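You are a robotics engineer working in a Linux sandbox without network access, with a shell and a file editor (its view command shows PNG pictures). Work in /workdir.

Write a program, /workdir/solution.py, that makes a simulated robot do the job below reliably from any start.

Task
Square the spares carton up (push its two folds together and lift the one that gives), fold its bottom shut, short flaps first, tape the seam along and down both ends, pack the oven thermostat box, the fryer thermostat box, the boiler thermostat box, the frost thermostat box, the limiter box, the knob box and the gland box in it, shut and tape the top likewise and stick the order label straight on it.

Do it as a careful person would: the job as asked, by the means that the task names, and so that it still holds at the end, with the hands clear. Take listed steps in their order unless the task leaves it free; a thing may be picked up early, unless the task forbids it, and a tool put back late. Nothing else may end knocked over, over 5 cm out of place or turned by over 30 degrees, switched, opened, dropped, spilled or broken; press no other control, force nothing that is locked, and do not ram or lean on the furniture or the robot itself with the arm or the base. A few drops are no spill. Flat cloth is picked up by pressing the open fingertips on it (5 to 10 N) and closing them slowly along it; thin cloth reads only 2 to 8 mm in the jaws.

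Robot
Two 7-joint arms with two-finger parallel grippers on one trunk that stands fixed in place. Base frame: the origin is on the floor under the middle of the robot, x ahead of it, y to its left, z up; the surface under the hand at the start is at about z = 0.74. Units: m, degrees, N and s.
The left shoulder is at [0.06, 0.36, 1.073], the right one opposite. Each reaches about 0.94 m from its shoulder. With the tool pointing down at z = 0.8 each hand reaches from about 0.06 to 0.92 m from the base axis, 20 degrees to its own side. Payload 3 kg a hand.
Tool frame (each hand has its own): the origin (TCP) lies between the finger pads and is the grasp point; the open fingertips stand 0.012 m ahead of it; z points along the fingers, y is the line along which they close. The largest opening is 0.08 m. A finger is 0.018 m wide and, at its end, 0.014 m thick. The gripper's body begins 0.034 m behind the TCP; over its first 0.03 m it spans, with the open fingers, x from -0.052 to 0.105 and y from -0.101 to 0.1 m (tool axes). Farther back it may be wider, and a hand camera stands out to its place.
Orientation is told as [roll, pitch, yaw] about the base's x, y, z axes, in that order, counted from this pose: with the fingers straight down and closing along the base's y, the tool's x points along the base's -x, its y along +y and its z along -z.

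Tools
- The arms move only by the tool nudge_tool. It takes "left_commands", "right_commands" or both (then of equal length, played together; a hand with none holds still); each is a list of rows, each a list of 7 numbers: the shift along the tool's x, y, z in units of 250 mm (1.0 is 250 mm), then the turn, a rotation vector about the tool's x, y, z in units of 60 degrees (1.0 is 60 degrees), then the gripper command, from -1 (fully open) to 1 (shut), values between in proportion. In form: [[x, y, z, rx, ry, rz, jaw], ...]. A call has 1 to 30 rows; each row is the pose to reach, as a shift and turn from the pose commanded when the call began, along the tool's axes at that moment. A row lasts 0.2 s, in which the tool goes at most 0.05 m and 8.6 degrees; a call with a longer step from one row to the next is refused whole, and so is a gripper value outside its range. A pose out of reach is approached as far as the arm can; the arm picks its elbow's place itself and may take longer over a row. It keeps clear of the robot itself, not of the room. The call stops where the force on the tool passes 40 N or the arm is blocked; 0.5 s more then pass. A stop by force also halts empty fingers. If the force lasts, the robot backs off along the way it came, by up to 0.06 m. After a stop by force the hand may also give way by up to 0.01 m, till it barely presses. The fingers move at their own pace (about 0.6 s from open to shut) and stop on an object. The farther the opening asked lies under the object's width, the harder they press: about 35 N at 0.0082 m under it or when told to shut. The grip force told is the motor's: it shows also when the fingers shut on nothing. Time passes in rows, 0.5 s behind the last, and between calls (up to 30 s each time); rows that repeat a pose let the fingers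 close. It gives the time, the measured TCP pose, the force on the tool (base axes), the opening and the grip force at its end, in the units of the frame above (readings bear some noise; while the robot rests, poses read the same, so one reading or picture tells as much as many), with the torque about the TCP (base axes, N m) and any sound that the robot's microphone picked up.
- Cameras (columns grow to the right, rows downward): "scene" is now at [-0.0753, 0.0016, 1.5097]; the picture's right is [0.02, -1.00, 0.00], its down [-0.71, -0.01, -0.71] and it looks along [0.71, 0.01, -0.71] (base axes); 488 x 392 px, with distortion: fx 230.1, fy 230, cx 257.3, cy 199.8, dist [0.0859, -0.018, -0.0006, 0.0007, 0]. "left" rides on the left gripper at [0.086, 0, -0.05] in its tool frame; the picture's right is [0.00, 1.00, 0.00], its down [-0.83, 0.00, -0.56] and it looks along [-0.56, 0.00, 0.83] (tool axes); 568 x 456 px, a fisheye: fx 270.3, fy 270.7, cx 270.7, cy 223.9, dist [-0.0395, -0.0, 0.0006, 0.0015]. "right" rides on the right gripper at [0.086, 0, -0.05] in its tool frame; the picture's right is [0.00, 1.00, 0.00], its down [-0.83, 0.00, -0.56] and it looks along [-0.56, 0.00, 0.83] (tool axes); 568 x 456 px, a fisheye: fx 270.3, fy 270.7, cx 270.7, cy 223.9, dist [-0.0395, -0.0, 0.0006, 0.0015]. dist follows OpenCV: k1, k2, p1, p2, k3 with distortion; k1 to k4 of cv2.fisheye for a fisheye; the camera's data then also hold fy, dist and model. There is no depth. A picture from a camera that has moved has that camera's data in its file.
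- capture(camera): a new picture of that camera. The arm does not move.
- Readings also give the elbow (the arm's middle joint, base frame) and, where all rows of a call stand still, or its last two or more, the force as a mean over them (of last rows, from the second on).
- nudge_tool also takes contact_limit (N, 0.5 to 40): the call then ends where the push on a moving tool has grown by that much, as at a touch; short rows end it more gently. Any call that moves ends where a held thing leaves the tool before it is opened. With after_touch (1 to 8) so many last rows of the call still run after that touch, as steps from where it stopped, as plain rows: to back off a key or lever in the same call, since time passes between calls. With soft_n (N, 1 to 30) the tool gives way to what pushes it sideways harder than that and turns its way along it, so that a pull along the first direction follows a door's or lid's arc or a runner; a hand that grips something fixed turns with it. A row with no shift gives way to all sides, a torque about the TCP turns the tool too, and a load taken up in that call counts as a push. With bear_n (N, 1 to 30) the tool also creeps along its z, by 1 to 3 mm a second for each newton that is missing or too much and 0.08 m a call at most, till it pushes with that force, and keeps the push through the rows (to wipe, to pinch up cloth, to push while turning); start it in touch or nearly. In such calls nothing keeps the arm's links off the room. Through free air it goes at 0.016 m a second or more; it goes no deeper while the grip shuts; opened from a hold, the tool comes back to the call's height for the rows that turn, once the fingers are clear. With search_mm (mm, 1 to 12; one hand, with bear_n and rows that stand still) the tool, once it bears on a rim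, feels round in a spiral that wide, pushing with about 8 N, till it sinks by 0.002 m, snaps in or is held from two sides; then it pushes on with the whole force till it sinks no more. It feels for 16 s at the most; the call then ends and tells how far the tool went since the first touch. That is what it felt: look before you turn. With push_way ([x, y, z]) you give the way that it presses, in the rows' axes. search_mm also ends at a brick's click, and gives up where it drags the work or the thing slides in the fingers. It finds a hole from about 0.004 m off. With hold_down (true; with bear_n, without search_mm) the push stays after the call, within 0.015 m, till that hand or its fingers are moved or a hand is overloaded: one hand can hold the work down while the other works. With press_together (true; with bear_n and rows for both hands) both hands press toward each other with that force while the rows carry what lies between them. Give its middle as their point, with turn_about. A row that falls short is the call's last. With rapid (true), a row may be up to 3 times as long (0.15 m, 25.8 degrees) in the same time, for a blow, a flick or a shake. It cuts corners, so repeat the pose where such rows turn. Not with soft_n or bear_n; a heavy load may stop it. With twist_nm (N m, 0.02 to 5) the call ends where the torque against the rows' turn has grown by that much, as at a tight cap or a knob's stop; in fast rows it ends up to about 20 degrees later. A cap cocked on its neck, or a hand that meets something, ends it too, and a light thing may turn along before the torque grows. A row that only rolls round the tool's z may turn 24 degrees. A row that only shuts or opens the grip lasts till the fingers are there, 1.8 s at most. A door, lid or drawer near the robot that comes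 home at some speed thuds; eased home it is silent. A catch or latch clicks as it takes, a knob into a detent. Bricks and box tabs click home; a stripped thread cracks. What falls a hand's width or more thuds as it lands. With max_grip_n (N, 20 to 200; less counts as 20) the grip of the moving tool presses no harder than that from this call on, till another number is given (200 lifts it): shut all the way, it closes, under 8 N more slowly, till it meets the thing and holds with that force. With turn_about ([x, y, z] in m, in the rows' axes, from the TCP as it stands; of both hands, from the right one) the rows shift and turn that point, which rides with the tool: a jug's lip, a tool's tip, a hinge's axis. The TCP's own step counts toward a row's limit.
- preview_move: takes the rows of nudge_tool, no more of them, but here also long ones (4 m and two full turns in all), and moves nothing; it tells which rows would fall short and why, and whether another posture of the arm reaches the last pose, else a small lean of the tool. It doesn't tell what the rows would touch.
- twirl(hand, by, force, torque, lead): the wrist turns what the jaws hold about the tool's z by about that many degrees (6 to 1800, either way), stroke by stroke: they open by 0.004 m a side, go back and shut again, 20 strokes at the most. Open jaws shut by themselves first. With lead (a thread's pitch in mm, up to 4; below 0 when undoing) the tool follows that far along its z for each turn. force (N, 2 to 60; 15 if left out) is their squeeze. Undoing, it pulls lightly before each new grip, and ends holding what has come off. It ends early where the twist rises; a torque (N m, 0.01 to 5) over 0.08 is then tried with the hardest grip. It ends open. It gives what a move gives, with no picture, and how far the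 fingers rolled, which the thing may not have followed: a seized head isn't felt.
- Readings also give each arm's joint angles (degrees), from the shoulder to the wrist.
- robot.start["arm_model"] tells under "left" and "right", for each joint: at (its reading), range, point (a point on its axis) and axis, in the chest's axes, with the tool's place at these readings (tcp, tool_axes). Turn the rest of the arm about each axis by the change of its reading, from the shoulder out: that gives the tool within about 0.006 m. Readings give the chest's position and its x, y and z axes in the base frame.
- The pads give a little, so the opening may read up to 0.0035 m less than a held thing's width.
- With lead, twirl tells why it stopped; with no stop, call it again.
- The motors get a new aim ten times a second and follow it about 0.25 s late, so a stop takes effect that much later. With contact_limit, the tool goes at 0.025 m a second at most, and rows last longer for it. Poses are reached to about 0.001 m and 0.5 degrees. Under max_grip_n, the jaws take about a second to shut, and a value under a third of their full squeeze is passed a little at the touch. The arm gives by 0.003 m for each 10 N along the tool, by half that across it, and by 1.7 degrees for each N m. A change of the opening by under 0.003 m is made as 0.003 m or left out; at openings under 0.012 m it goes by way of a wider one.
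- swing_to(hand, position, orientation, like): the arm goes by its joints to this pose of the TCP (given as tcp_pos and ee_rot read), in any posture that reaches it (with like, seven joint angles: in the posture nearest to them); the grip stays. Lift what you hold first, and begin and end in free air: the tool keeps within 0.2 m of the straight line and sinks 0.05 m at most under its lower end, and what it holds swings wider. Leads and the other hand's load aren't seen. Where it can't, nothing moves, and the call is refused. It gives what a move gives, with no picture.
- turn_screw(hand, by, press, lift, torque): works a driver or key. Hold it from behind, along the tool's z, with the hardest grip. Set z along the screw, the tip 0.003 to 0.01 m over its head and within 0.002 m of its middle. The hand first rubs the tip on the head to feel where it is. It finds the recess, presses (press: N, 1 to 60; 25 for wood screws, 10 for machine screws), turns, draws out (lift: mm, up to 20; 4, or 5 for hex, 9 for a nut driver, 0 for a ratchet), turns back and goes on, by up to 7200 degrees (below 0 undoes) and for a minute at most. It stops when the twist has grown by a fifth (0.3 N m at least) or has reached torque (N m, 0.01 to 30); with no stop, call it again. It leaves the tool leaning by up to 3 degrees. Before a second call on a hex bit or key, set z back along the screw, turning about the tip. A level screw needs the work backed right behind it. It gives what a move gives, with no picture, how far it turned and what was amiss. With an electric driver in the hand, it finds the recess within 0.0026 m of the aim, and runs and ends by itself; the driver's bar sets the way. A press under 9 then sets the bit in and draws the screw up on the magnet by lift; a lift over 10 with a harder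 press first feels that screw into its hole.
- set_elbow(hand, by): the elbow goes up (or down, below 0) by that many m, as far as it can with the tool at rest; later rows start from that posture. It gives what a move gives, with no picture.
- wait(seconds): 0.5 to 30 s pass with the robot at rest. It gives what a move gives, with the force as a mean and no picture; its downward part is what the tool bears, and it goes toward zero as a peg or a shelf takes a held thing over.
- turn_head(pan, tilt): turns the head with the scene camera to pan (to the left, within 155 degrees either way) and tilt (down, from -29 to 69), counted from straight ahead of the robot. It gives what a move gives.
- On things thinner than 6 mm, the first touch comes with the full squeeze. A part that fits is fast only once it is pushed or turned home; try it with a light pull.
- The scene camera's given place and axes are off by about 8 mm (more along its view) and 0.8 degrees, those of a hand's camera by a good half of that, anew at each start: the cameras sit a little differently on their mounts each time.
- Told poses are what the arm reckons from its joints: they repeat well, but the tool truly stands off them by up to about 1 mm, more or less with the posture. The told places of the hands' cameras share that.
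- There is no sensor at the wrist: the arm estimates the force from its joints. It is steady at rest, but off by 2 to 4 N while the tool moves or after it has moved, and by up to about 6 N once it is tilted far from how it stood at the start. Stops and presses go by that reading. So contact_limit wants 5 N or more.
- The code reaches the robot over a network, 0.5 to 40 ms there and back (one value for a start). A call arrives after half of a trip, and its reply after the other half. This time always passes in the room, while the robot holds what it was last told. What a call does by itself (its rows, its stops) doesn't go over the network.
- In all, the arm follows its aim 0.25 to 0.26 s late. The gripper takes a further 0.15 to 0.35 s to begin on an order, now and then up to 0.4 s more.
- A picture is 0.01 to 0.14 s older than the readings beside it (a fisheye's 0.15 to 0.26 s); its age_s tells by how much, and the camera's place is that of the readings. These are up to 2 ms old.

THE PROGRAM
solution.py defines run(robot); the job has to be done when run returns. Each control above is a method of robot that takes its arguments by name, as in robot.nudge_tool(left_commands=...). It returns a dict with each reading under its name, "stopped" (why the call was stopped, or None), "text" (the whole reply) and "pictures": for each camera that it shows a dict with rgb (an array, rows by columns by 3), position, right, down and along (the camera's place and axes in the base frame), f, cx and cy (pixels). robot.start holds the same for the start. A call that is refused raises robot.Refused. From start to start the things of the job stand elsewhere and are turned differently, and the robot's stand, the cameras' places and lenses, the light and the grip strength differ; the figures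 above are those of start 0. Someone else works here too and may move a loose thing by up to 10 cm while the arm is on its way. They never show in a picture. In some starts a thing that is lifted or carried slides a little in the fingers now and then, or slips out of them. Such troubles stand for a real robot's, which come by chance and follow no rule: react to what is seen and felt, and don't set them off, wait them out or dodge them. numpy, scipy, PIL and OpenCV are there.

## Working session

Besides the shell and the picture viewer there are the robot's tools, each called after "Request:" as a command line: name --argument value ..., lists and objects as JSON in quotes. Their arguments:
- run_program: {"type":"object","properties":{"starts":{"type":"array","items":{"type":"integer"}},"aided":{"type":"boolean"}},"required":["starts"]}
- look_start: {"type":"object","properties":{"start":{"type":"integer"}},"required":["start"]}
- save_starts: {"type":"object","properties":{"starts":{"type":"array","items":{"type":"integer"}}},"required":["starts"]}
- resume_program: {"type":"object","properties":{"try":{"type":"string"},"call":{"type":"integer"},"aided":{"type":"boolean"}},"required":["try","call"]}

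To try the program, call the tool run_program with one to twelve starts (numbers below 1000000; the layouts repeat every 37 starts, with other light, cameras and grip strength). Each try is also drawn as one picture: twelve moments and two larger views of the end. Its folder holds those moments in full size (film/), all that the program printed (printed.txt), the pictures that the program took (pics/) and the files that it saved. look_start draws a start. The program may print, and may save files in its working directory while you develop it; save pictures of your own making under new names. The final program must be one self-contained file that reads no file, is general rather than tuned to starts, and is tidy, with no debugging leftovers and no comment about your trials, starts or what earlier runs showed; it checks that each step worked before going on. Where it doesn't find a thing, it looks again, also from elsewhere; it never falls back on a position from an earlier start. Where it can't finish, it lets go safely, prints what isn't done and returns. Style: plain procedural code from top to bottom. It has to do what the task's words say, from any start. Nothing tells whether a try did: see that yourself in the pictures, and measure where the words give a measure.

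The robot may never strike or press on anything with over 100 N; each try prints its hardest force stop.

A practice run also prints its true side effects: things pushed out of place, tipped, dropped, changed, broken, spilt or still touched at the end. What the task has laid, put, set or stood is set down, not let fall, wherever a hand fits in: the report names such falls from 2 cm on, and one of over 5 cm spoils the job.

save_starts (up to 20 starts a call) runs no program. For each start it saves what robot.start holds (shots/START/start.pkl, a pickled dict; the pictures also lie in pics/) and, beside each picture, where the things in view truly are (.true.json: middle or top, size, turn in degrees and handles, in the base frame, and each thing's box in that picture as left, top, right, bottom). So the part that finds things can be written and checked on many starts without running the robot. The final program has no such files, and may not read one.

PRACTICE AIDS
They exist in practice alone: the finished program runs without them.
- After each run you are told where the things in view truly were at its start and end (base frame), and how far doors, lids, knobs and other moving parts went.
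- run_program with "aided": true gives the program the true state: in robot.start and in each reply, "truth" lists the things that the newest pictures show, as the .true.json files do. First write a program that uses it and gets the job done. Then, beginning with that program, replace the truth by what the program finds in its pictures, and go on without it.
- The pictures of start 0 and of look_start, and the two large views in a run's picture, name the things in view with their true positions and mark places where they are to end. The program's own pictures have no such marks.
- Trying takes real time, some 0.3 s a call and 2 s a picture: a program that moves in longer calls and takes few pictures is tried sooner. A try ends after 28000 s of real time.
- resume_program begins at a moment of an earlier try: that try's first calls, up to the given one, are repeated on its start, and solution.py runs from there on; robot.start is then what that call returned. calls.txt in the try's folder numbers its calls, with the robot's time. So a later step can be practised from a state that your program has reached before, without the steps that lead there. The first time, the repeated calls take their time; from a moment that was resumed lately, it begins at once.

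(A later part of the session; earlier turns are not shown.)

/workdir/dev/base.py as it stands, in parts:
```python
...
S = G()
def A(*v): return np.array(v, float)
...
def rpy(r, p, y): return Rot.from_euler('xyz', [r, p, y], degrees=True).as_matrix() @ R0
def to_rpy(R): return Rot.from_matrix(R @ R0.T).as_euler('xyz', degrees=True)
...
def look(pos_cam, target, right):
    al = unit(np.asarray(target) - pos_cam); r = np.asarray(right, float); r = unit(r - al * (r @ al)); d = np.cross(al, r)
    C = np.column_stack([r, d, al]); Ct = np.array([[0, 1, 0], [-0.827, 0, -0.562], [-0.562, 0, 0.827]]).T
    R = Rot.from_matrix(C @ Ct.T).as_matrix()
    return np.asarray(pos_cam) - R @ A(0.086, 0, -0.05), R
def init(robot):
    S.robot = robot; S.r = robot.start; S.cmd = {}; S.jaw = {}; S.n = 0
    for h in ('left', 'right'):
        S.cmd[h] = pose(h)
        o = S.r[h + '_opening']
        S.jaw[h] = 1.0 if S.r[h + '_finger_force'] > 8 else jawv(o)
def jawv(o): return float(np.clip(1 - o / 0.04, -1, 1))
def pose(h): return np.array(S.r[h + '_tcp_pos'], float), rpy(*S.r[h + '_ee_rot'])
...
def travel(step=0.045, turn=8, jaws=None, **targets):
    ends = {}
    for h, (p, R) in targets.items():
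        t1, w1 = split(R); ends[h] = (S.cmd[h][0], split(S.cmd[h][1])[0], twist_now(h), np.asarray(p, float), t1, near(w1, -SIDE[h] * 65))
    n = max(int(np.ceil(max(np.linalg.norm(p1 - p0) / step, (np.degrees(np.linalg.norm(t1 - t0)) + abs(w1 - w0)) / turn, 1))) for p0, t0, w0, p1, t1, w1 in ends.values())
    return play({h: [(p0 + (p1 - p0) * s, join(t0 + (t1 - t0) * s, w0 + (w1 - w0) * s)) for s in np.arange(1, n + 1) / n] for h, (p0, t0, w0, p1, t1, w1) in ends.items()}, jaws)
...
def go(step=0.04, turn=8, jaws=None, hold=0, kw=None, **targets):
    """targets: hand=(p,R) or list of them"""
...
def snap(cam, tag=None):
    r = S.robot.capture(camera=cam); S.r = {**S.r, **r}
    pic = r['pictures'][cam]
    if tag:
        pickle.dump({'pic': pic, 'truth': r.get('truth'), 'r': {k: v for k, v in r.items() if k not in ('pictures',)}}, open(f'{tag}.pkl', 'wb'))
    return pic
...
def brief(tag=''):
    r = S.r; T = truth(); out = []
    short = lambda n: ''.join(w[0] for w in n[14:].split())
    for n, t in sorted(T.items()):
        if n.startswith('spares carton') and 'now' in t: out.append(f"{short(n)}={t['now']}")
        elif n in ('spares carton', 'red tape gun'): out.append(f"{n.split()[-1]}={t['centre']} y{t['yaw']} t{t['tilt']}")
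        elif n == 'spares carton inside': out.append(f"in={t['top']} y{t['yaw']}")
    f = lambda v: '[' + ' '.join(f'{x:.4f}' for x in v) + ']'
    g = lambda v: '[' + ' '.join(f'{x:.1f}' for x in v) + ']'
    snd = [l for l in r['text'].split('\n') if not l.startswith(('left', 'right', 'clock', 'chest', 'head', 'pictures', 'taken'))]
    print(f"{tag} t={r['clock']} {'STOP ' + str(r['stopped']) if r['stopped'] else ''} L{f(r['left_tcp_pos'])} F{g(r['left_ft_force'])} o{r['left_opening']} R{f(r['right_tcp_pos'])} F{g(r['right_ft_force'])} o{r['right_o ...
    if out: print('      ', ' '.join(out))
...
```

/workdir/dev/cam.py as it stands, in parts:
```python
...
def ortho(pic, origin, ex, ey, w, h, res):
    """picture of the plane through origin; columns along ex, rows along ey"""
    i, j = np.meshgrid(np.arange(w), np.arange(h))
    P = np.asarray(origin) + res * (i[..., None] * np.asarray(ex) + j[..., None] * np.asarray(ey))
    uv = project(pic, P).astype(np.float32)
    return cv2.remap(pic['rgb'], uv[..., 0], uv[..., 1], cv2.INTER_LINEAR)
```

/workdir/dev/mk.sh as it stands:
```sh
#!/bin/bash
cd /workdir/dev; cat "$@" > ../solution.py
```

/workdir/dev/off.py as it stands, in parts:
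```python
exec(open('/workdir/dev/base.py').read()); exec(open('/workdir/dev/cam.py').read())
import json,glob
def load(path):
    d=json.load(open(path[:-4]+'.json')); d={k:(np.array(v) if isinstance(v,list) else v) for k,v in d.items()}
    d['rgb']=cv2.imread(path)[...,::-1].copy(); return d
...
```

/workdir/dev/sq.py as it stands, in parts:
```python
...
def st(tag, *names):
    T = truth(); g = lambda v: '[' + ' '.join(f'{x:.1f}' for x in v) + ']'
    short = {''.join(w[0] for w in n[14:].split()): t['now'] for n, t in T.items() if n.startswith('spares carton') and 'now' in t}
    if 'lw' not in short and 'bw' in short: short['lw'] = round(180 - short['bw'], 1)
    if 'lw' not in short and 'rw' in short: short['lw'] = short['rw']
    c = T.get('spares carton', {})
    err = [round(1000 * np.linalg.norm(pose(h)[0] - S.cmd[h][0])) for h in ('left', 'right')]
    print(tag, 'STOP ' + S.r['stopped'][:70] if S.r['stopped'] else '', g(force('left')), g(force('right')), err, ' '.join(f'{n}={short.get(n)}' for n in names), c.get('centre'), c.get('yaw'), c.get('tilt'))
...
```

```bash
cd /workdir/dev; cat s1.py; cat s2.py; cat cam.py
```

```text
def run(robot):
    init(robot); X = 0.635
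    L = lambda y, z, a=11: edge_pose(A(X, y, z), (0, -1, 0), a)
    Rr = lambda y, z, a=11: edge_pose(A(X, y, z), (0, 1, 0), a)
    def state(th, phi, yc, aL, aR, push):
        c = A(yc, 0.744); l = c + 0.24 * A(np.cos(np.radians(phi)), np.sin(np.radians(phi)))
        r = c + 0.17 * A(-np.cos(np.radians(th - phi)), np.sin(np.radians(th - phi)))
        d = unit(r - l) * push
        return L(*(l + d), aL), Rr(*(r - d), aR)
    go(left=L(0.2, 0.86), right=Rr(-0.23, 0.86), jaws={'left': jawv(0.045), 'right': jawv(0.045)})
    go(left=L(0.196, 0.744), right=Rr(-0.226, 0.75), step=0.02, hold=1)
    go(left=L(0.18, 0.744), right=Rr(-0.21, 0.75), step=0.004, hold=1); st('push')
    P = [state(*a) for a in ((8, 0, -0.05, 11, 11, .01), (20, 0, -0.05, 11, 11, .01), (30, 3, -0.05, 11, 11, .004), (40, 10, -0.05, 15, 11, .003), (50, 16, -0.06, 20, 15, .003), (60, 22, -0.06, 25, 20, .003), (75, 30, -0.06, 32, 25, .003), (90, 35, -0.06, 42, 30, .003), (110, 42, -0.06, 55, 35, .003), (120, 44, -0.06, 65, 35, .003), (135, 45, -0.06, 72, 35, .004))]
    go(left=[p[0] for p in P], right=[p[1] for p in P], step=0.008, turn=4); snap('scene'); st('135', 'lw'); print(qq())
    def held(M, roll, aL, aR, D):
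        T = rot((0, 1, 0), roll); out = []
        for s, a in ((1, aL), (-1, aR)):
            R = T @ edge_R((0, -s, 0), a); e = M + T @ A(0, s * D / 2, 0); tip = A(0.009, 0, 0.012)
            if s < 0 and a > 90: e = e - T @ A(0, 0, 0.018); tip = A(-0.009, 0, 0.012)
            out.append((e - R @ tip, R))
        return out
    for M, roll, aL, aR in ((A(0.635, 0.02, 0.93), 0, 80, 60), (A(0.60, 0, 0.98), 0, 90, 90), (A(0.57, 0, 0.98), 30, 98, 98), (A(0.57, 0, 0.98), 60, 106, 106), (A(0.60, 0, 0.93), 90, 115, 115), (A(0.62, 0, 0.89), 90, 115, 115)):
        l, r = held(M, roll, aL, aR, 0.162)
        go(left=l, right=r, step=0.01, turn=4); snap('scene'); st(f'r{roll}', 'lw'); print(qq())
        if S.r['stopped']: break
ALL = ('lw', 'lbf', 'rbf', 'fbf', 'bbf')
def run(robot):
    init(robot); D = rpy(0, 0, 0)
    travel(right=(A(0.6, -0.25, 1.08), D), left=(A(0.655, 0.125, 1.03), D), jaws={'left': jawv(0.04)})
    go(left=(A(0.655, 0.125, 0.897), D), step=0.01, hold=1); snap('scene'); st('crease', *ALL)
    go(left=(A(0.655, 0.125, 1.05), D), step=0.02); go(left=(A(0.55, 0.3, 1.08), D)); snap('scene'); st('up', *ALL)
    P, th = corners(); c = P.mean(0); u = unit(P[1] - P[0]); n = np.cross(Z, u)
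    g = (P[2] + P[3]) / 2 + 0.002 * n; g[2] = 0.995; R = down(u)
    travel(right=(g + 0.07 * Z, R), jaws={'right': jawv(0.05)}); go(right=(g, R), step=0.02); grip('right', -0.01, 2, max_grip_n=20)
    T = rot(Z, -90 - np.degrees(np.arctan2(n[1], n[0]))); g2 = A(0.60, 0, c[2]) + T @ (g - c)
    go(right=[(g + 0.004 * Z, R), (g2 + 0.004 * Z, T @ R), (g2, T @ R)], step=0.01, turn=3)
    grip('right', 0.05, 2); rel('right', (0, 0, 0.07)); snap('scene'); st('free', *ALL)
    P, th = corners(); HL = (P[0] + P[1]) / 2; HR = (P[2] + P[3]) / 2; HL[2] = HR[2] = 0.9265; print(HL, HR)
    def at(a, r=0.036, lean=72):
        out = {}
        for h, H in (('left', HL), ('right', HR)):
            inn = A(0, -SIDE[h], 0); s, c = np.sin(np.radians(a)), np.cos(np.radians(a)); R = edge_R(inn, lean)
            e = H + r * (s * inn + c * Z) + 0.004 * (-c * inn + s * Z)
            out[h] = (e - R @ A(0.009 if a < 90 - lean else -0.009, 0, 0.012), R)
        return out
    o = at(0); out = lambda d, z: {h: (o[h][0] + A(0, SIDE[h] * d, z), o[h][1]) for h in o}
    travel(**out(0.06, 0.12), jaws={'left': jawv(0.06), 'right': jawv(0.06)}); go(**out(0.03, 0)); go(**out(0.0, 0), step=0.008); snap('scene'); st('touch', *ALL)
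    for seq in ((15, 30, 45), (60, 75), (90, 102)):
        seq = [at(a) for a in seq]
        go(left=[s['left'] for s in seq], right=[s['right'] for s in seq], step=0.004, hold=2); snap('scene'); st(f'fold', *ALL)
    seq = [at(a) for a in range(90, -1, -15)]
    go(left=[s['left'] for s in seq], right=[s['right'] for s in seq], step=0.008); go(**out(0.06, 0.1)); snap('scene'); st(f'back', *ALL)
    P, th = corners(); c = P.mean(0); c[2] = 0.9305; print(c)
    travel(left=(c + A(-0.06, 0, 0.12), D), right=(A(0.612, -0.342, 0.95), D), jaws={'left': -1, 'right': jawv(0.06)})
    for z, op in ((0.055, 0.08), (0.035, 0.065), (0.02, 0.055), (0.008, 0.05)):
        go(left=(c + A(-0.06, 0, z), D), jaws={'left': jawv(op)}, step=0.008, hold=1); st(f'z{z}', *ALL)
    go(right=(A(0.612, -0.342, 0.769), D), step=0.02, hold=1)
    grip('right', -0.01, 4, max_grip_n=200)
    go(right=(A(0.612, -0.342, 1.0), D), step=0.02); snap('scene'); st('gun', *ALL)

def cam_axes(pic): return np.column_stack([pic['right'], pic['down'], pic['along']])
def project(pic, P):
    P = np.asarray(P, float); q = (P.reshape(-1, 3) - pic['position']) @ cam_axes(pic); k = pic['dist']
    if pic['model'] == 'fisheye':
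        r = np.hypot(q[:, 0], q[:, 1]) + 1e-12; t = np.arctan2(r, q[:, 2]); t2 = t * t
        s = t * (1 + t2 * (k[0] + t2 * (k[1] + t2 * (k[2] + t2 * k[3])))) / r; x, y = q[:, 0] * s, q[:, 1] * s
    else:
        z = np.maximum(q[:, 2], 1e-3); a, b = q[:, 0] / z, q[:, 1] / z; r2 = np.minimum(a * a + b * b, 4.0)
        s = 1 + r2 * (k[0] + r2 * (k[1] + r2 * k[4]))
        x = a * s + 2 * k[2] * a * b + k[3] * (r2 + 2 * a * a); y = b * s + k[2] * (r2 + 2 * b * b) + 2 * k[3] * a * b
    return np.column_stack([pic['f'] * x + pic['cx'], pic['fy'] * y + pic['cy']]).reshape(P.shape[:-1] + (2,))
def rays(pic, uv):
    uv = np.asarray(uv, float).reshape(-1, 2); K = np.array([[pic['f'], 0, pic['cx']], [0, pic['fy'], pic['cy']], [0, 0, 1]]); k = np.asarray(pic['dist'], float)
    if pic['model'] == 'fisheye':
        x, y = (uv[:, 0] - pic['cx']) / pic['f'], (uv[:, 1] - pic['cy']) / pic['fy']; td = np.hypot(x, y) + 1e-12; t = td.copy()
        for _ in range(8): t = td / (1 + t * t * (k[0] + t * t * (k[1] + t * t * (k[2] + t * t * k[3]))))
        d = np.column_stack([np.sin(t) * x / td, np.sin(t) * y / td, np.cos(t)])
    else:
        n = cv2.undistortPoints(uv.reshape(-1, 1, 2), K, k).reshape(-1, 2); d = np.column_stack([n, np.ones(len(n))]); d /= np.linalg.norm(d, axis=1)[:, None]
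    return d @ cam_axes(pic).T
def on_plane(pic, uv, z):
    d = rays(pic, uv); return pic['position'] + d * ((z - pic['position'][2]) / d[:, 2])[:, None]
def ortho(pic, origin, ex, ey, w, h, res):
    """picture of the plane through origin; columns along ex, rows along ey"""
    i, j = np.meshgrid(np.arange(w), np.arange(h))
    P = np.asarray(origin) + res * (i[..., None] * np.asarray(ex) + j[..., None] * np.asarray(ey))
    uv = project(pic, P).astype(np.float32)
    return cv2.remap(pic['rgb'], uv[..., 0], uv[..., 1], cv2.INTER_LINEAR)
```

```bash
cd /workdir; cat dev/lp.py; ls start0 start0/pics shots/5 shots/5/pics; python3 - <<'E'
import json
t=json.load(open('shots/5/pics/000_scene.true.json')) if __import__('os').path.exists('shots/5/pics/000_scene.true.json') else None
print(type(t))
for x in (t['things'] if isinstance(t,dict) and 'things' in t else t): print(x)
E
cat runs/027_start5/calls.txt | tail -50 | cut -c1-200
```

```text
import sys,glob,os,cv2,numpy as np
# lp.py scale cols sel [run] [crop=cam:x0,y0,x1,y1]: montage of last run's pictures -> view/a.png ; sel: 'all' | python slice | comma list, optional cam prefix l/r/s ; hand cams are turned 180
sc,cols,sel=float(sys.argv[1]),int(sys.argv[2]),sys.argv[3]
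run=sorted(glob.glob('/workdir/runs/*/'))[-1]; crops={}; out='a'; flip=True
for a in sys.argv[4:]:
    if ':' in a: c,v=a.split(':'); crops[c]=list(map(int,v.split(',')))
    elif a=='noflip': flip=False
    elif a[0].isdigit(): run=sorted(glob.glob('/workdir/runs/'+a+'*/'))[-1]
    else: out=a
fs=[f for f in sorted(glob.glob(run+'pics/*.png')) if not os.path.basename(f).startswith('000')]
if sel[0] in 'lrs': fs=[f for f in fs if os.path.basename(f).split('_')[1][0]==sel[0]]; sel=sel[1:] or 'all'
if sel!='all': fs=eval('fs['+sel+']') if ':' in sel else [fs[int(i)] for i in sel.split(',')]
ims=[]
for f in fs:
    im=cv2.imread(f); cam=os.path.basename(f).split('_')[1][0]
    if cam!='s' and flip: im=im[::-1,::-1].copy()
    if cam in crops: c=crops[cam]; im=im[c[1]:c[3],c[0]:c[2]]
    s=sc*(1 if not ims else ims[0].shape[0]/sc/im.shape[0])
    im=cv2.resize(im,None,fx=s,fy=s,interpolation=cv2.INTER_CUBIC if s>1 else cv2.INTER_AREA)
    cv2.putText(im,os.path.basename(f)[:-4],(3,12),0,0.4,(0,255,255),1); ims.append(im)
H=max(i.shape[0] for i in ims);W=max(i.shape[1] for i in ims)
ims=[cv2.copyMakeBorder(i,0,H-i.shape[0],0,W-i.shape[1],cv2.BORDER_CONSTANT) for i in ims]
while len(ims)%cols: ims.append(np.zeros_like(ims[0]))
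im=np.vstack([np.hstack(ims[i:i+cols]) for i in range(0,len(ims),cols)]); cv2.imwrite('/workdir/view/'+out+'.png',im); print(run,len(fs),im.shape)
shots/5:
pics
start.pkl

shots/5/pics:
000_left.json
000_left.png
000_left.true.json
000_right.json
000_right.png
000_right.true.json
000_scene.json
000_scene.png
000_scene.true.json

start0:
pics

start0/pics:
000_left.json
000_left.png
000_right.json
000_right.png
000_scene.json
000_scene.png
<class 'dict'>
{'name': 'spares carton', 'centre': [0.635, 0.07, 0.742], 'size': [0.24, 0.101, 0.004], 'yaw': -90.0, 'tilt': 0, 'foot_top_z': [0.74, 0.743]}
{'name': 'oven thermostat box', 'centre': [0.53, 0.245, 0.76], 'size': [0.052, 0.074, 0.04], 'yaw': -113.0, 'tilt': 0, 'foot_top_z': [0.74, 0.78], 'box': [193, 212, 213, 231]}
{'name': 'spares carton inside', 'top': [0.59, 0.07, 0.828], 'size': [0.228, 0.158], 'yaw': -90.0}
{'name': 'fryer thermostat box', 'centre': [0.645, 0.265, 0.76], 'size': [0.052, 0.074, 0.04], 'yaw': -93.0, 'tilt': 0, 'foot_top_z': [0.74, 0.78], 'box': [196, 197, 210, 212]}
{'name': 'boiler thermostat box', 'centre': [0.841, 0.105, 0.76], 'size': [0.052, 0.074, 0.04], 'yaw': 126.0, 'tilt': 0, 'foot_top_z': [0.74, 0.78], 'box': [229, 173, 243, 187]}
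{'name': 'frost thermostat box', 'centre': [0.593, 0.42, 0.76], 'size': [0.052, 0.074, 0.04], 'yaw': 90.0, 'tilt': 0, 'foot_top_z': [0.74, 0.78], 'box': [161, 204, 178, 220]}
{'name': 'limiter box', 'centre': [0.909, 0.337, 0.758], 'size': [0.046, 0.06, 0.036], 'yaw': 97.0, 'tilt': 0, 'foot_top_z': [0.74, 0.776], 'box': [194, 168, 204, 179]}
{'name': 'knob box', 'centre': [0.897, 0.27, 0.761], 'size': [0.048, 0.05, 0.042], 'yaw': -177.0, 'tilt': 0, 'foot_top_z': [0.74, 0.782], 'box': [205, 169, 215, 179]}
{'name': 'gland box', 'centre': [0.822, 0.192, 0.755], 'size': [0.046, 0.06, 0.03], 'yaw': 82.0, 'tilt': 0, 'foot_top_z': [0.74, 0.77], 'box': [216, 178, 227, 188]}
{'name': 'order label', 'centre': [0.675, -0.485, 0.815], 'size': [0.076, 0.114, 0.0], 'yaw': -90.0, 'tilt': 0, 'foot_top_z': [0.814, 0.816], 'box': [337, 183, 360, 198]}
{'name': 'spares carton back bottom flap', 'centre': [0.541, -0.1, 0.752], 'handles': [[0.506, -0.139, 0.752]], 'moves': 'turns', 'axis': [0.0, -1.0, 0.0], 'pivot': [0.584, -0.1, 0.752], 'now': 0.0, 'shut_open': [90.0, 0.0], 'box': [251, 212, 300, 226]}
{'name': 'spares carton back wall', 'centre': [0.635, -0.1, 0.752], 'moves': 'turns', 'axis': [-1.0, 0.0, 0.0], 'pivot': [0.635, -0.22, 0.75], 'now': 178.0, 'shut_open': [90.0, 0.0], 'box': [250, 198, 297, 213]}
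{'name': 'spares carton front bottom flap', 'centre': [0.541, 0.07, 0.742], 'handles': [[0.506, 0.109, 0.742]], 'moves': 'turns', 'axis': [0.0, 1.0, 0.0], 'pivot': [0.584, 0.07, 0.742], 'now': 0.0, 'shut_open': [90.0, 0.0], 'box': [215, 214, 264, 229]}
{'name': 'spares carton back top flap', 'centre': [0.729, -0.1, 0.752], 'handles': [[0.764, -0.1, 0.752]], 'moves': 'turns', 'axis': [0.0, 1.0, 0.0], 'pivot': [0.686, -0.1, 0.752], 'now': 0.0, 'shut_open': [90.0, 0.0], 'box': [251, 188, 293, 199]}
{'name': 'red tape gun', 'centre': [0.654, -0.325, 0.769], 'size': [0.307, 0.125, 0.058], 'yaw': 0.0, 'tilt': 0, 'foot_top_z': [0.74, 0.798], 'handles': [[0.56, -0.342, 0.769]], 'box': [301, 178, 330, 224]}
{'name': 'spares carton left bottom flap', 'centre': [0.545, 0.105, 0.749], 'handles': [[0.51, 0.078, 0.75]], 'moves': 'turns', 'axis': [0.0, -1.0, 0.03], 'pivot': [0.588, 0.105, 0.749], 'now': 0.0, 'shut_open': [90.0, 0.0], 'box': [215, 212, 249, 227]}
59 100.9 s nudge_tool
60 100.9 s capture
61 102.0 s nudge_tool
62 102.0 s capture
63 103.7 s nudge_tool
64 103.7 s capture
65 104.8 s nudge_tool
66 104.9 s capture
67 106.5 s nudge_tool
68 106.5 s capture
69 106.6 s capture
70 107.7 s nudge_tool
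71 110.6 s nudge_tool
72 110.6 s capture
73 115.5 s nudge_tool
74 118.8 s nudge_tool
75 118.8 s capture
76 120.5 s nudge_tool
77 122.3 s nudge_tool
78 122.3 s capture
79 125.5 s nudge_tool
80 126.8 s nudge_tool
81 130.0 s nudge_tool
82 136.6 s nudge_tool
83 137.7 s nudge_tool
84 139.2 s nudge_tool
85 140.1 s nudge_tool
86 140.2 s capture
87 144.9 s nudge_tool
88 146.2 s nudge_tool
89 147.6 s nudge_tool
90 147.6 s capture
91 150.4 s nudge_tool
92 150.4 s capture
93 152.4 s nudge_tool
94 152.4 s capture
95 154.5 s nudge_tool
96 154.5 s capture
97 155.9 s nudge_tool
98 157.2 s nudge_tool
99 157.2 s capture
100 161.9 s nudge_tool
101 164.5 s nudge_tool
102 165.8 s nudge_tool
103 166.8 s nudge_tool
104 168.2 s nudge_tool
105 170.9 s nudge_tool
106 172.6 s nudge_tool
107 175.6 s nudge_tool
108 175.6 s capture
```

View /workdir/start0/pics/000_scene.png

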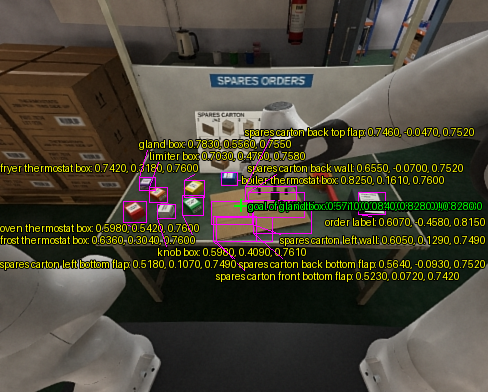

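```bash
cd /workdir; cat dev/s3.py; cat runs/026_start5/printed.txt | cut -c1-220; cat runs/027_start5/printed.txt | cut -c1-220; tail -30 runs/026_start5/calls.txt | tr '\n' ';'
```

```text
def run(robot):
    init(robot); print(S.r['text'])
over  [-3.1 -0.1 -0.6] [1.0 0.6 -0.5] [0, 0] lw=89.5 lbf=49.4 rbf=50.7 [0.549, 0.022, 0.876] -90.0 90
z0.96  [-3.1 -0.1 -1.0] [0.3 0.0 0.5] [0, 1] lw=89.5 lbf=49.4 rbf=69.8 fbf=0.0 bbf=-0.5 [0.549, 0.022, 0.876] -90.0 90
z0.935  [-3.0 -0.1 -0.9] [-0.4 0.1 3.1] [0, 2] lw=87.7 lbf=49.3 rbf=91.9 fbf=0.0 bbf=-0.5 [0.548, 0.021, 0.876] -89.0 90
z0.915  [-2.7 -2.0 -1.3] [0.8 -0.2 2.1] [0, 1] lw=87.8 lbf=49.3 rbf=115.7 fbf=0.0 bbf=-0.5 [0.548, 0.021, 0.876] -89.0 90
z0.897  [-2.7 -1.9 -1.4] [0.2 0.3 3.0] [0, 0] lw=87.8 lbf=49.3 rbf=131.1 fbf=0.0 bbf=-0.5 [0.548, 0.021, 0.876] -89.0 90
o0.04  [-2.6 -2.0 -1.4] [0.8 0.7 1.5] [0, 1] lw=88.3 rbf=137.4 [0.546, 0.021, 0.876] -89.0 90
0.04 2.4
o0.03  [-2.7 -2.0 -1.3] [1.0 -0.3 1.5] [0, 0] lw=87.8 rbf=145.2 [0.545, 0.02, 0.876] -88.0 90
0.0307 3.0
o0.02  [-2.7 -2.0 -1.4] [-0.1 -1.6 0.5] [0, 1] lw=87.1 rbf=156.0 [0.543, 0.02, 0.876] -87.0 90
0.0211 3.9
o0.012  [-2.6 -2.0 -1.4] [0.8 -1.1 0.2] [0, 1] lw=87.1 rbf=166.8 [0.543, 0.02, 0.876] -87.0 90
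0.0126 4.0
up  [-2.5 -1.4 -1.6] [1.2 0.4 -0.6] [0, 0] lw=87.5 lbf=49.2 rbf=113.7 [0.544, 0.02, 0.876] -88.0 90
crease  [-3.5 -1.9 6.1] [0.7 0.9 -1.5] [0, 1] lw=88.2 lbf=92.8 rbf=92.8 fbf=0.0 bbf=-0.5 [0.548, 0.023, 0.876] -89.0 90
up  [-0.9 -1.3 0.8] [0.2 0.1 -0.5] [2, 1] lw=87.7 lbf=50.9 rbf=92.7 fbf=0.0 bbf=-0.5 [0.547, 0.017, 0.876] -89.0 90
free  [-2.1 -0.8 -0.2] [0.6 0.4 -0.3] [2, 1] lw=87.7 lbf=50.8 rbf=92.7 fbf=0.0 bbf=-0.2 [0.605, 0.086, 0.876] -180.0 90
[0.605  0.084  0.9265] [ 0.5981776  -0.08586305  0.9265    ]
touch  [-1.3 0.6 -1.1] [-3.2 0.1 -2.9] [1, 1] lw=87.7 lbf=50.8 rbf=92.7 fbf=0.0 bbf=-0.2 [0.605, 0.086, 0.876] -180.0 90
fold  [-3.4 1.2 -0.5] [-3.7 -2.9 -2.3] [0, 0] lw=89.3 lbf=50.9 rbf=92.6 fbf=2.8 bbf=4.3 [0.6, 0.086, 0.876] 180.0 90
fold  [-1.5 4.1 -0.5] [-4.6 -3.1 -2.5] [0, 0] lw=89.4 lbf=50.9 rbf=92.6 fbf=3.0 bbf=4.2 [0.599, 0.086, 0.876] 180.0 90
fold  [-1.6 2.1 -1.0] [-4.3 -4.7 -1.9] [0, 0] lw=89.5 lbf=50.9 rbf=92.6 fbf=3.0 bbf=4.1 [0.599, 0.086, 0.876] 180.0 90
back  [-3.4 -3.0 -0.7] [-4.5 0.5 -3.1] [1, 1] lw=89.4 lbf=50.9 rbf=92.6 fbf=1.3 bbf=1.2 [0.598, 0.087, 0.876] 180.0 90
[5.97109898e-01 4.66060393e-06 9.30500000e-01]
z0.055  [-1.8 -1.6 1.3] [0.9 -0.1 -0.6] [1, 2] lw=89.4 lbf=50.9 rbf=92.6 fbf=1.3 bbf=1.2 [0.598, 0.087, 0.876] 180.0 90
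z0.035  [-5.4 -1.3 25.2] [0.5 0.1 -0.4] [13, 2] lw=89.4 lbf=50.9 rbf=92.6 fbf=1.7 bbf=0.5 [0.598, 0.086, 0.876] 180.0 90
z0.02 STOP stopped in row 3 (left hand): the force on the tool passed its limit a [-2.3 -1.9 2.9] [0.2 0.0 -0.6] [0, 2] lw=89.4 lbf=50.9 rbf=92.6 fbf=1.5 bbf=-0.0 [0.598, 0.086, 0.876] -180.0 90
z0.008 STOP stopped in row 5 (left hand): the force on the tool passed its limit a [-2.6 -1.5 4.8] [0.2 0.3 -0.3] [0, 2] lw=89.3 lbf=50.9 rbf=92.6 fbf=1.4 bbf=-0.2 [0.598, 0.085, 0.876] -180.0 90
gun  [-2.7 -1.0 1.3] [1.9 0.0 -4.6] [0, 1] lw=88.3 lbf=50.9 rbf=92.6 fbf=1.4 bbf=-0.2 [0.6, 0.086, 0.876] -180.0 90
43 74.8 s capture;44 78.7 s nudge_tool;45 78.7 s capture;46 83.3 s nudge_tool;47 83.3 s capture;48 87.6 s nudge_tool;49 87.7 s capture;50 89.3 s nudge_tool;51 94.1 s nudge_tool;52 94.1 s capture;53 96.6 s nudge_tool;54 96.7 s capture;55 98.2 s nudge_tool;56 98.2 s capture;57 99.5 s nudge_tool;58 99.5 s capture;59 100.9 s nudge_tool;60 100.9 s capture;61 102.0 s nudge_tool;62 102.0 s capture;63 103.7 s nudge_tool;64 103.7 s capture;65 104.8 s nudge_tool;66 104.9 s capture;67 106.5 s nudge_tool;68 106.5 s capture;69 106.6 s capture;70 107.7 s nudge_tool;71 110.6 s nudge_tool;72 110.6 s capture;
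```

```bash
cd /workdir/dev; cat > s3.py <<'E'
ALL = ('lw', 'lbf', 'rbf', 'fbf', 'bbf')
def run(robot):
    init(robot); D = rpy(0, 0, 0)
    for k in range(3):
        S.r = robot.wait(seconds=1.5); snap('scene'); st(f'wait', *ALL)
    travel(right=(A(0.6, -0.25, 1.08), D), left=(A(0.66, 0.122, 1.03), D), jaws={'left': jawv(0.05)}); snap('scene'); st('over', *ALL)
    for z in (0.96, 0.935, 0.915, 0.897):
        go(left=(A(0.66, 0.122, z), D), step=0.01, hold=1); snap('scene'); st(f'z{z}', *ALL); print(pose('left')[0], S.r['left_opening'])
    snap('left')
E
./mk.sh base.py sq.py s3.py
```

```text
(no output)
```

Request:
resume_program --try "026_start5" --call 72 --aided true

```text
start 5: the program ran to its end; ended at 128 s after 17 calls; force stops 0; side effects: sp carton left bottom is still touched; picture: runs/028_start5/film.png
truly, at the start (base frame, m): spares carton middle [0.635, 0.07, 0.742], turned -90.0 degrees; oven thermostat box middle [0.53, 0.245, 0.76], turned -113.0 degrees; spares carton inside top [0.59, 0.07, 0.828], turned -90.0 degrees; fryer thermostat box middle [0.645, 0.265, 0.76], turned -93.0 degrees; boiler thermostat box middle [0.841, 0.105, 0.76], turned 126.0 degrees; frost thermostat box middle [0.593, 0.42, 0.76], turned 90.0 degrees; limiter box middle [0.909, 0.337, 0.758], turned 97.0 degrees; knob box middle [0.897, 0.27, 0.761], turned -177.0 degrees; gland box middle [0.822, 0.192, 0.755], turned 82.0 degrees; order label middle [0.675, -0.485, 0.815], turned -90.0 degrees; spares carton back bottom flap middle [0.541, -0.1, 0.752], turned to 0.0 degrees (shut 90.0, open 0.0); spares carton back wall middle [0.635, -0.1, 0.752], turned to 178.0 degrees (shut 90.0, open 0.0); spares carton front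 bottom flap middle [0.541, 0.07, 0.742], turned to 0.0 degrees (shut 90.0, open 0.0); spares carton back top flap middle [0.729, -0.1, 0.752], turned to 0.0 degrees (shut 90.0, open 0.0); red tape gun middle [0.654, -0.325, 0.769], turned 0.0 degrees; spares carton left bottom flap middle [0.545, 0.105, 0.749], turned to 0.0 degrees (shut 90.0, open 0.0)
truly, at the end (base frame, m): spares carton middle [0.544, 0.023, 0.876], turned -88.0 degrees; oven thermostat box middle [0.53, 0.245, 0.76], turned -113.0 degrees; spares carton inside top [0.631, 0.026, 0.921], turned -88.0 degrees; fryer thermostat box middle [0.645, 0.265, 0.76], turned -93.0 degrees; frost thermostat box middle [0.593, 0.42, 0.76], turned 90.0 degrees; limiter box middle [0.909, 0.337, 0.758], turned 97.0 degrees; knob box middle [0.897, 0.27, 0.761], turned -177.0 degrees; gland box middle [0.822, 0.192, 0.755], turned 82.0 degrees; order label middle [0.675, -0.485, 0.815], turned -90.0 degrees; spares carton left bottom flap middle [0.627, 0.111, 0.896], turned to 129.8 degrees (shut 90.0, open 0.0); spares carton left wall middle [0.628, 0.144, 0.876], turned to 87.7 degrees (shut 90.0, open 0.0); spares carton left top flap middle [0.628, 0.144, 0.787], turned to -0.0 degrees (shut 90.0, open 0.0); spares carton back wall middle [0.718, 0.022, 0.876], turned to 92.3 degrees (shut 90.0, open 0.0); spares carton back bottom flap middle [0.718, 0.022, 0.97], turned to -0.5 degrees (shut 90.0, open 0.0); spares carton back top flap middle [0.717, 0.022, 0.783], turned to 0.9 degrees (shut 90.0, open 0.0); spares carton front bottom flap middle [0.544, 0.023, 0.97], turned to 0.0 degrees (shut 90.0, open 0.0)
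truly, parts that move: spares carton back bottom flap turns from 90 (shut) to 0 (open) degrees: 0 at the start, -0.5 to 0 on the way, -0.5 at the end; spares carton back wall turns from 90 (shut) to 0 (open) degrees: 178 at the start, 92.3 to 178 on the way, 92.3 at the end; spares carton front bottom flap turns from 90 (shut) to 0 (open) degrees: 0 at the start, 0 to 0 on the way, 0 at the end; spares carton back top flap turns from 90 (shut) to 0 (open) degrees: 0 at the start, 0 to 0.9 on the way, 0.9 at the end; spares carton left bottom flap turns from 90 (shut) to 0 (open) degrees: 0 at the start, 0 to 129.8 on the way, 129.8 at the end; spares carton right bottom flap turns from 90 (shut) to 0 (open) degrees: 113.7 at the start, 113.7 to 113.7 on the way, 113.7 at the end; spares carton right wall turns from 90 (shut) to 0 (open) degrees: 87.5 at the start, 87.5 to 87.5 on the way, 87.5 at the end; spares carton left wall turns from 90 (shut) to 0 (open) degrees: 87.5 at the start, 87.5 to 87.7 on the way, 87.7 at the end
wait  [-2.6 -1.4 -1.5] [1.0 0.3 -0.5] [0, 0] lw=87.5 lbf=49.2 rbf=113.7 fbf=0.0 bbf=-0.5 [0.544, 0.02, 0.876] -88.0 90
wait  [-2.6 -1.4 -1.6] [1.2 0.4 -0.5] [0, 0] lw=87.5 lbf=49.2 rbf=113.7 fbf=0.0 bbf=-0.5 [0.544, 0.02, 0.876] -88.0 90
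wait  [-2.6 -1.4 -1.5] [1.3 0.3 -0.5] [0, 0] lw=87.5 lbf=49.2 rbf=113.7 fbf=0.0 bbf=-0.5 [0.544, 0.02, 0.876] -88.0 90
over  [-1.6 -0.6 1.4] [0.6 0.7 -0.4] [1, 0] lw=87.5 lbf=49.2 rbf=113.7 fbf=0.0 bbf=-0.5 [0.544, 0.02, 0.876] -88.0 90
z0.96  [0.2 -3.0 2.2] [1.5 1.4 0.2] [1, 1] lw=87.6 lbf=68.1 rbf=None fbf=0.0 bbf=-0.5 [0.544, 0.02, 0.876] -88.0 90
[0.6589 0.1224 0.9603] 0.05
z0.935  [-3.4 -3.6 5.7] [1.6 1.4 0.2] [2, 1] lw=87.7 lbf=90.5 rbf=None fbf=0.0 bbf=-0.5 [0.545, 0.023, 0.877] -88.0 90
[0.6597 0.1216 0.9366] 0.0503
z0.915  [-0.4 -0.8 4.2] [1.6 1.4 0.4] [2, 1] lw=87.7 lbf=113.7 rbf=None fbf=0.0 bbf=-0.5 [0.545, 0.023, 0.876] -88.0 90
[0.6595 0.1223 0.9168] 0.05
z0.897  [-0.8 -2.4 2.4] [1.8 1.5 0.2] [2, 1] lw=87.7 lbf=129.8 rbf=None fbf=0.0 bbf=-0.5 [0.544, 0.023, 0.876] -88.0 90
[0.6595 0.1223 0.8985] 0.0503
```

```bash
cd /workdir/dev
cat > s3.py <<'E'
ALL = ('lw', 'lbf', 'rbf', 'fbf', 'bbf')
def run(robot):
    init(robot); D = rpy(0, 0, 0)
    def to(z): go(left=(A(0.66, 0.122, z), D), step=0.02, hold=1)
    to(1.03); snap('scene'); st('rest', *ALL)
    to(0.897); S.r = robot.wait(seconds=20); snap('scene'); st('held', *ALL)
    to(1.03); snap('scene'); st('rest', *ALL)
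    for k in range(3): to(0.897); to(0.97)
    to(1.05); snap('scene'); st('rest', *ALL)
    travel(left=(A(0.45, 0.14, 1.15), D), right=(A(0.45, -0.3, 1.2), D), jaws={'left': -1})
    p, R = look(A(0.45, -0.12, 1.185), A(0.45, 0.14, 1.185), A(1, 0, 0)); print(to_rpy(R))
    travel(right=(p, R)); snap('right', 'h1')
    travel(left=(A(0.45, 0.2, 1.15), rpy(0, 0, -90))); snap('right', 'h2')
    travel(left=(A(0.45, 0.14, 1.15), rpy(0, 0, -180))); snap('right', 'h3')
E
./mk.sh base.py sq.py s3.py; tail -3 ../runs/028_start5/calls.txt
```

```text
87 127.5 s nudge_tool
88 127.5 s capture
89 127.5 s capture
```

Request:
resume_program --try "028_start5" --call 88 --aided true

```text
start 5: the program ran to its end; ended at 178 s after 22 calls; force stops 4, the hardest at 55 N; side effects: none; picture: runs/029_start5/film.png
truly, at the start (base frame, m): spares carton middle [0.635, 0.07, 0.742], turned -90.0 degrees; oven thermostat box middle [0.53, 0.245, 0.76], turned -113.0 degrees; spares carton inside top [0.59, 0.07, 0.828], turned -90.0 degrees; fryer thermostat box middle [0.645, 0.265, 0.76], turned -93.0 degrees; boiler thermostat box middle [0.841, 0.105, 0.76], turned 126.0 degrees; frost thermostat box middle [0.593, 0.42, 0.76], turned 90.0 degrees; limiter box middle [0.909, 0.337, 0.758], turned 97.0 degrees; knob box middle [0.897, 0.27, 0.761], turned -177.0 degrees; gland box middle [0.822, 0.192, 0.755], turned 82.0 degrees; order label middle [0.675, -0.485, 0.815], turned -90.0 degrees; spares carton back bottom flap middle [0.541, -0.1, 0.752], turned to 0.0 degrees (shut 90.0, open 0.0); spares carton back wall middle [0.635, -0.1, 0.752], turned to 178.0 degrees (shut 90.0, open 0.0); spares carton front bottom flap middle [0.541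, 0.07, 0.742], turned to 0.0 degrees (shut 90.0, open 0.0); spares carton back top flap middle [0.729, -0.1, 0.752], turned to 0.0 degrees (shut 90.0, open 0.0); red tape gun middle [0.654, -0.325, 0.769], turned 0.0 degrees; spares carton left bottom flap middle [0.545, 0.105, 0.749], turned to 0.0 degrees (shut 90.0, open 0.0)
truly, at the end (base frame, m): spares carton middle [0.551, 0.032, 0.876], turned -89.0 degrees; oven thermostat box middle [0.53, 0.245, 0.76], turned -113.0 degrees; fryer thermostat box middle [0.645, 0.265, 0.76], turned -93.0 degrees; boiler thermostat box middle [0.841, 0.105, 0.76], turned 126.0 degrees; frost thermostat box middle [0.593, 0.42, 0.76], turned 90.0 degrees; limiter box middle [0.909, 0.337, 0.758], turned 97.0 degrees; knob box middle [0.897, 0.27, 0.761], turned -177.0 degrees; gland box middle [0.822, 0.192, 0.755], turned 82.0 degrees; order label middle [0.675, -0.485, 0.815], turned -90.0 degrees; spares carton front bottom flap middle [0.551, 0.032, 0.97], turned to 0.0 degrees (shut 90.0, open 0.0); spares carton left bottom flap middle [0.635, 0.113, 0.94], turned to 67.0 degrees (shut 90.0, open 0.0); spares carton right bottom flap middle [0.641, -0.048, 0.921], turned to 92.5 degrees (shut 90.0, open 0.0); spares carton left wall middle [0.636, 0.153, 0.876], turned to 87.7 degrees (shut 90.0, open 0.0); spares carton back bottom flap middle [0.725, 0.029, 0.97], turned to -0.5 degrees (shut 90.0, open 0.0); spares carton right wall middle [0.641, -0.091, 0.876], turned to 87.7 degrees (shut 90.0, open 0.0); spares carton front top flap middle [0.551, 0.032, 0.783], turned to -0.2 degrees (shut 90.0, open 0.0)
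truly, parts that move: spares carton back bottom flap turns from 90 (shut) to 0 (open) degrees: 0 at the start, -0.5 to 0 on the way, -0.5 at the end; spares carton back wall turns from 90 (shut) to 0 (open) degrees: 178 at the start, 92.1 to 178 on the way, 92.3 at the end; spares carton front bottom flap turns from 90 (shut) to 0 (open) degrees: 0 at the start, 0 to 0 on the way, 0 at the end; spares carton back top flap turns from 90 (shut) to 0 (open) degrees: 0 at the start, 0 to 0.9 on the way, 0.9 at the end; spares carton left bottom flap turns from 90 (shut) to 0 (open) degrees: 0 at the start, 0 to 129.8 on the way, 67 at the end; spares carton right bottom flap turns from 90 (shut) to 0 (open) degrees: 113.7 at the start, 92.5 to 113.7 on the way, 92.5 at the end; spares carton right wall turns from 90 (shut) to 0 (open) degrees: 87.5 at the start, 87.5 to 87.7 on the way, 87.7 at the end; spares carton left wall turns from 90 (shut) to 0 (open) degrees: 87.5 at the start, 87.5 to 87.9 on the way, 87.7 at the end
rest  [-2.6 -0.1 0.0] [0.9 1.0 0.3] [1, 0] lw=87.7 lbf=67.0 rbf=92.7 fbf=0.0 bbf=-0.5 [0.544, 0.024, 0.876] -88.0 90
held  [-2.1 -1.6 2.2] [1.4 1.2 -0.1] [0, 0] lw=87.7 lbf=91.1 rbf=None fbf=0.0 bbf=-0.5 [0.544, 0.026, 0.876] -88.0 90
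rest  [-3.5 -0.7 1.6] [1.0 0.4 -0.2] [0, 0] lw=87.7 lbf=67.0 rbf=92.7 fbf=0.0 bbf=-0.5 [0.544, 0.026, 0.876] -88.0 90
rest  [-0.5 -0.3 -1.0] [0.6 -0.4 -1.6] [2, 0] lw=87.7 lbf=67.0 rbf=92.5 fbf=0.0 bbf=-0.5 [0.551, 0.032, 0.876] -89.0 90
[-180.           55.80135639   90.        ]
```

```bash
cd /workdir
python3 - <<'E'
import re
s=open('/workdir/dev/base.py').read()
s=s.replace("r = S.robot.capture(camera=cam); S.r = {**S.r, **r}","r = S.robot.capture(camera=cam); S.r = {**S.r, **r, 'stopped': S.r['stopped']}")
open('/workdir/dev/base.py','w').write(s)
E
python3 dev/lp.py 1 3 r-3: noflip; ls runs/029_start5
```

```text
/workdir/runs/029_start5/ 3 (456, 1704, 3)
calls.txt
film
film.png
h1.pkl
h2.pkl
h3.pkl
pics
printed.txt
solution.py
```

View /workdir/view/a.png

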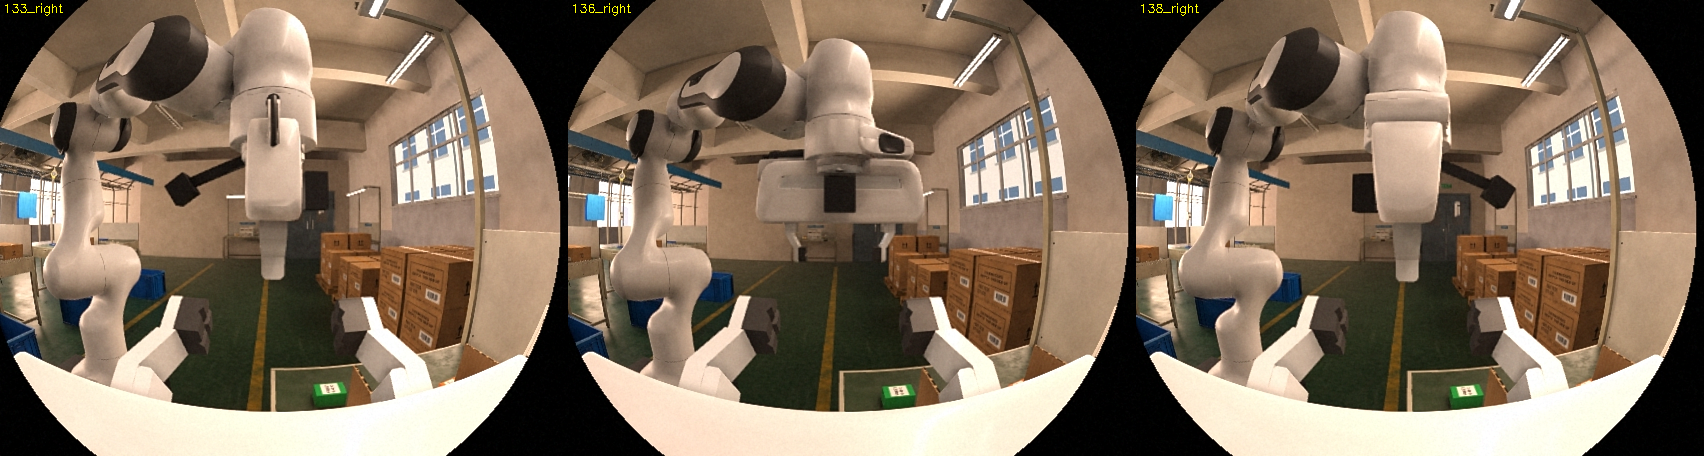

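```bash
cd /workdir; cat > /tmp/h.py <<'E'
exec(open('/workdir/dev/base.py').read()); exec(open('/workdir/dev/cam.py').read())
ims=[]
for n,ax,offs in (('h1',0,(0,)),('h3',0,(0,)),('h2',1,(-0.05,))):
    d=pickle.load(open(f'/workdir/runs/029_start5/{n}.pkl','rb')); p=A(*d['r']['left_tcp_pos']); R=rpy(*d['r']['left_ee_rot'])
    for off in offs:
        res=0.0005; ex=R[:,ax]; ez=R[:,2]
        o=p-0.12*ex-0.16*ez+off*R[:,1-ax]
        im=ortho(d['pic'],o,ex,ez,480,380,res)[:,:,::-1].copy()
        for k in range(0,481,40): cv2.line(im,(k,0),(k,380),(0,255,0) if k==240 else (255,200,0),1); cv2.putText(im,str(k//2-120),(k+2,375),0,0.35,(0,255,255))
        for k in range(0,381,40): cv2.line(im,(0,k),(480,k),(0,255,0) if k==320 else (255,200,0),1); cv2.putText(im,str(k//2-160),(2,k+12),0,0.35,(0,255,255))
        ims.append(im)
cv2.imwrite('/workdir/view/a.png',np.hstack(ims))
E
python3 /tmp/h.py
```

```text
Traceback (most recent call last):
  File "/tmp/h.py", line 4, in <module>
    d=pickle.load(open(f'/workdir/runs/029_start5/{n}.pkl','rb')); p=A(*d['r']['left_tcp_pos']); R=rpy(*d['r']['left_ee_rot'])
                                                                        ~~~~~~^^^^^^^^^^^^^^^^
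KeyError: 'left_tcp_pos'
```

View /workdir/view/a.png

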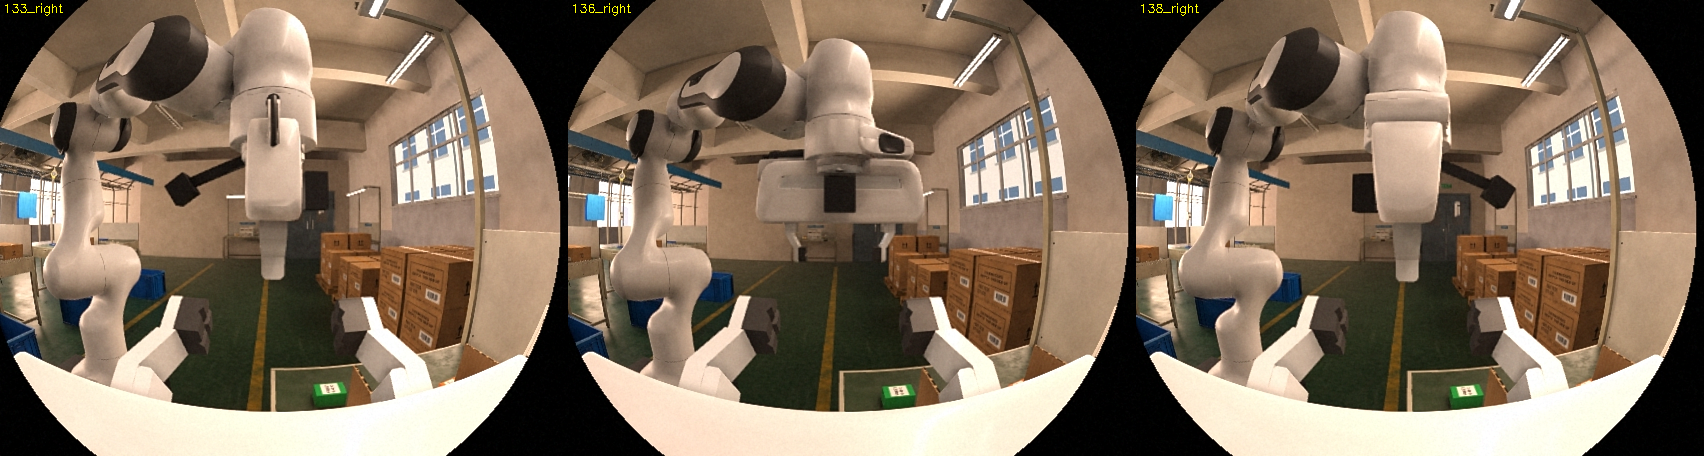

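```bash
cd /workdir; sed -i "s|p=A(\*d\['r'\]\['left_tcp_pos'\]); R=rpy(\*d\['r'\]\['left_ee_rot'\])|p,R={'h1':(A(.45,.14,1.15),rpy(0,0,0)),'h2':(A(.45,.2,1.15),rpy(0,0,-90)),'h3':(A(.45,.14,1.15),rpy(0,0,180))}[n]|" /tmp/h.py; python3 /tmp/h.py
```

```text
(no output)
```

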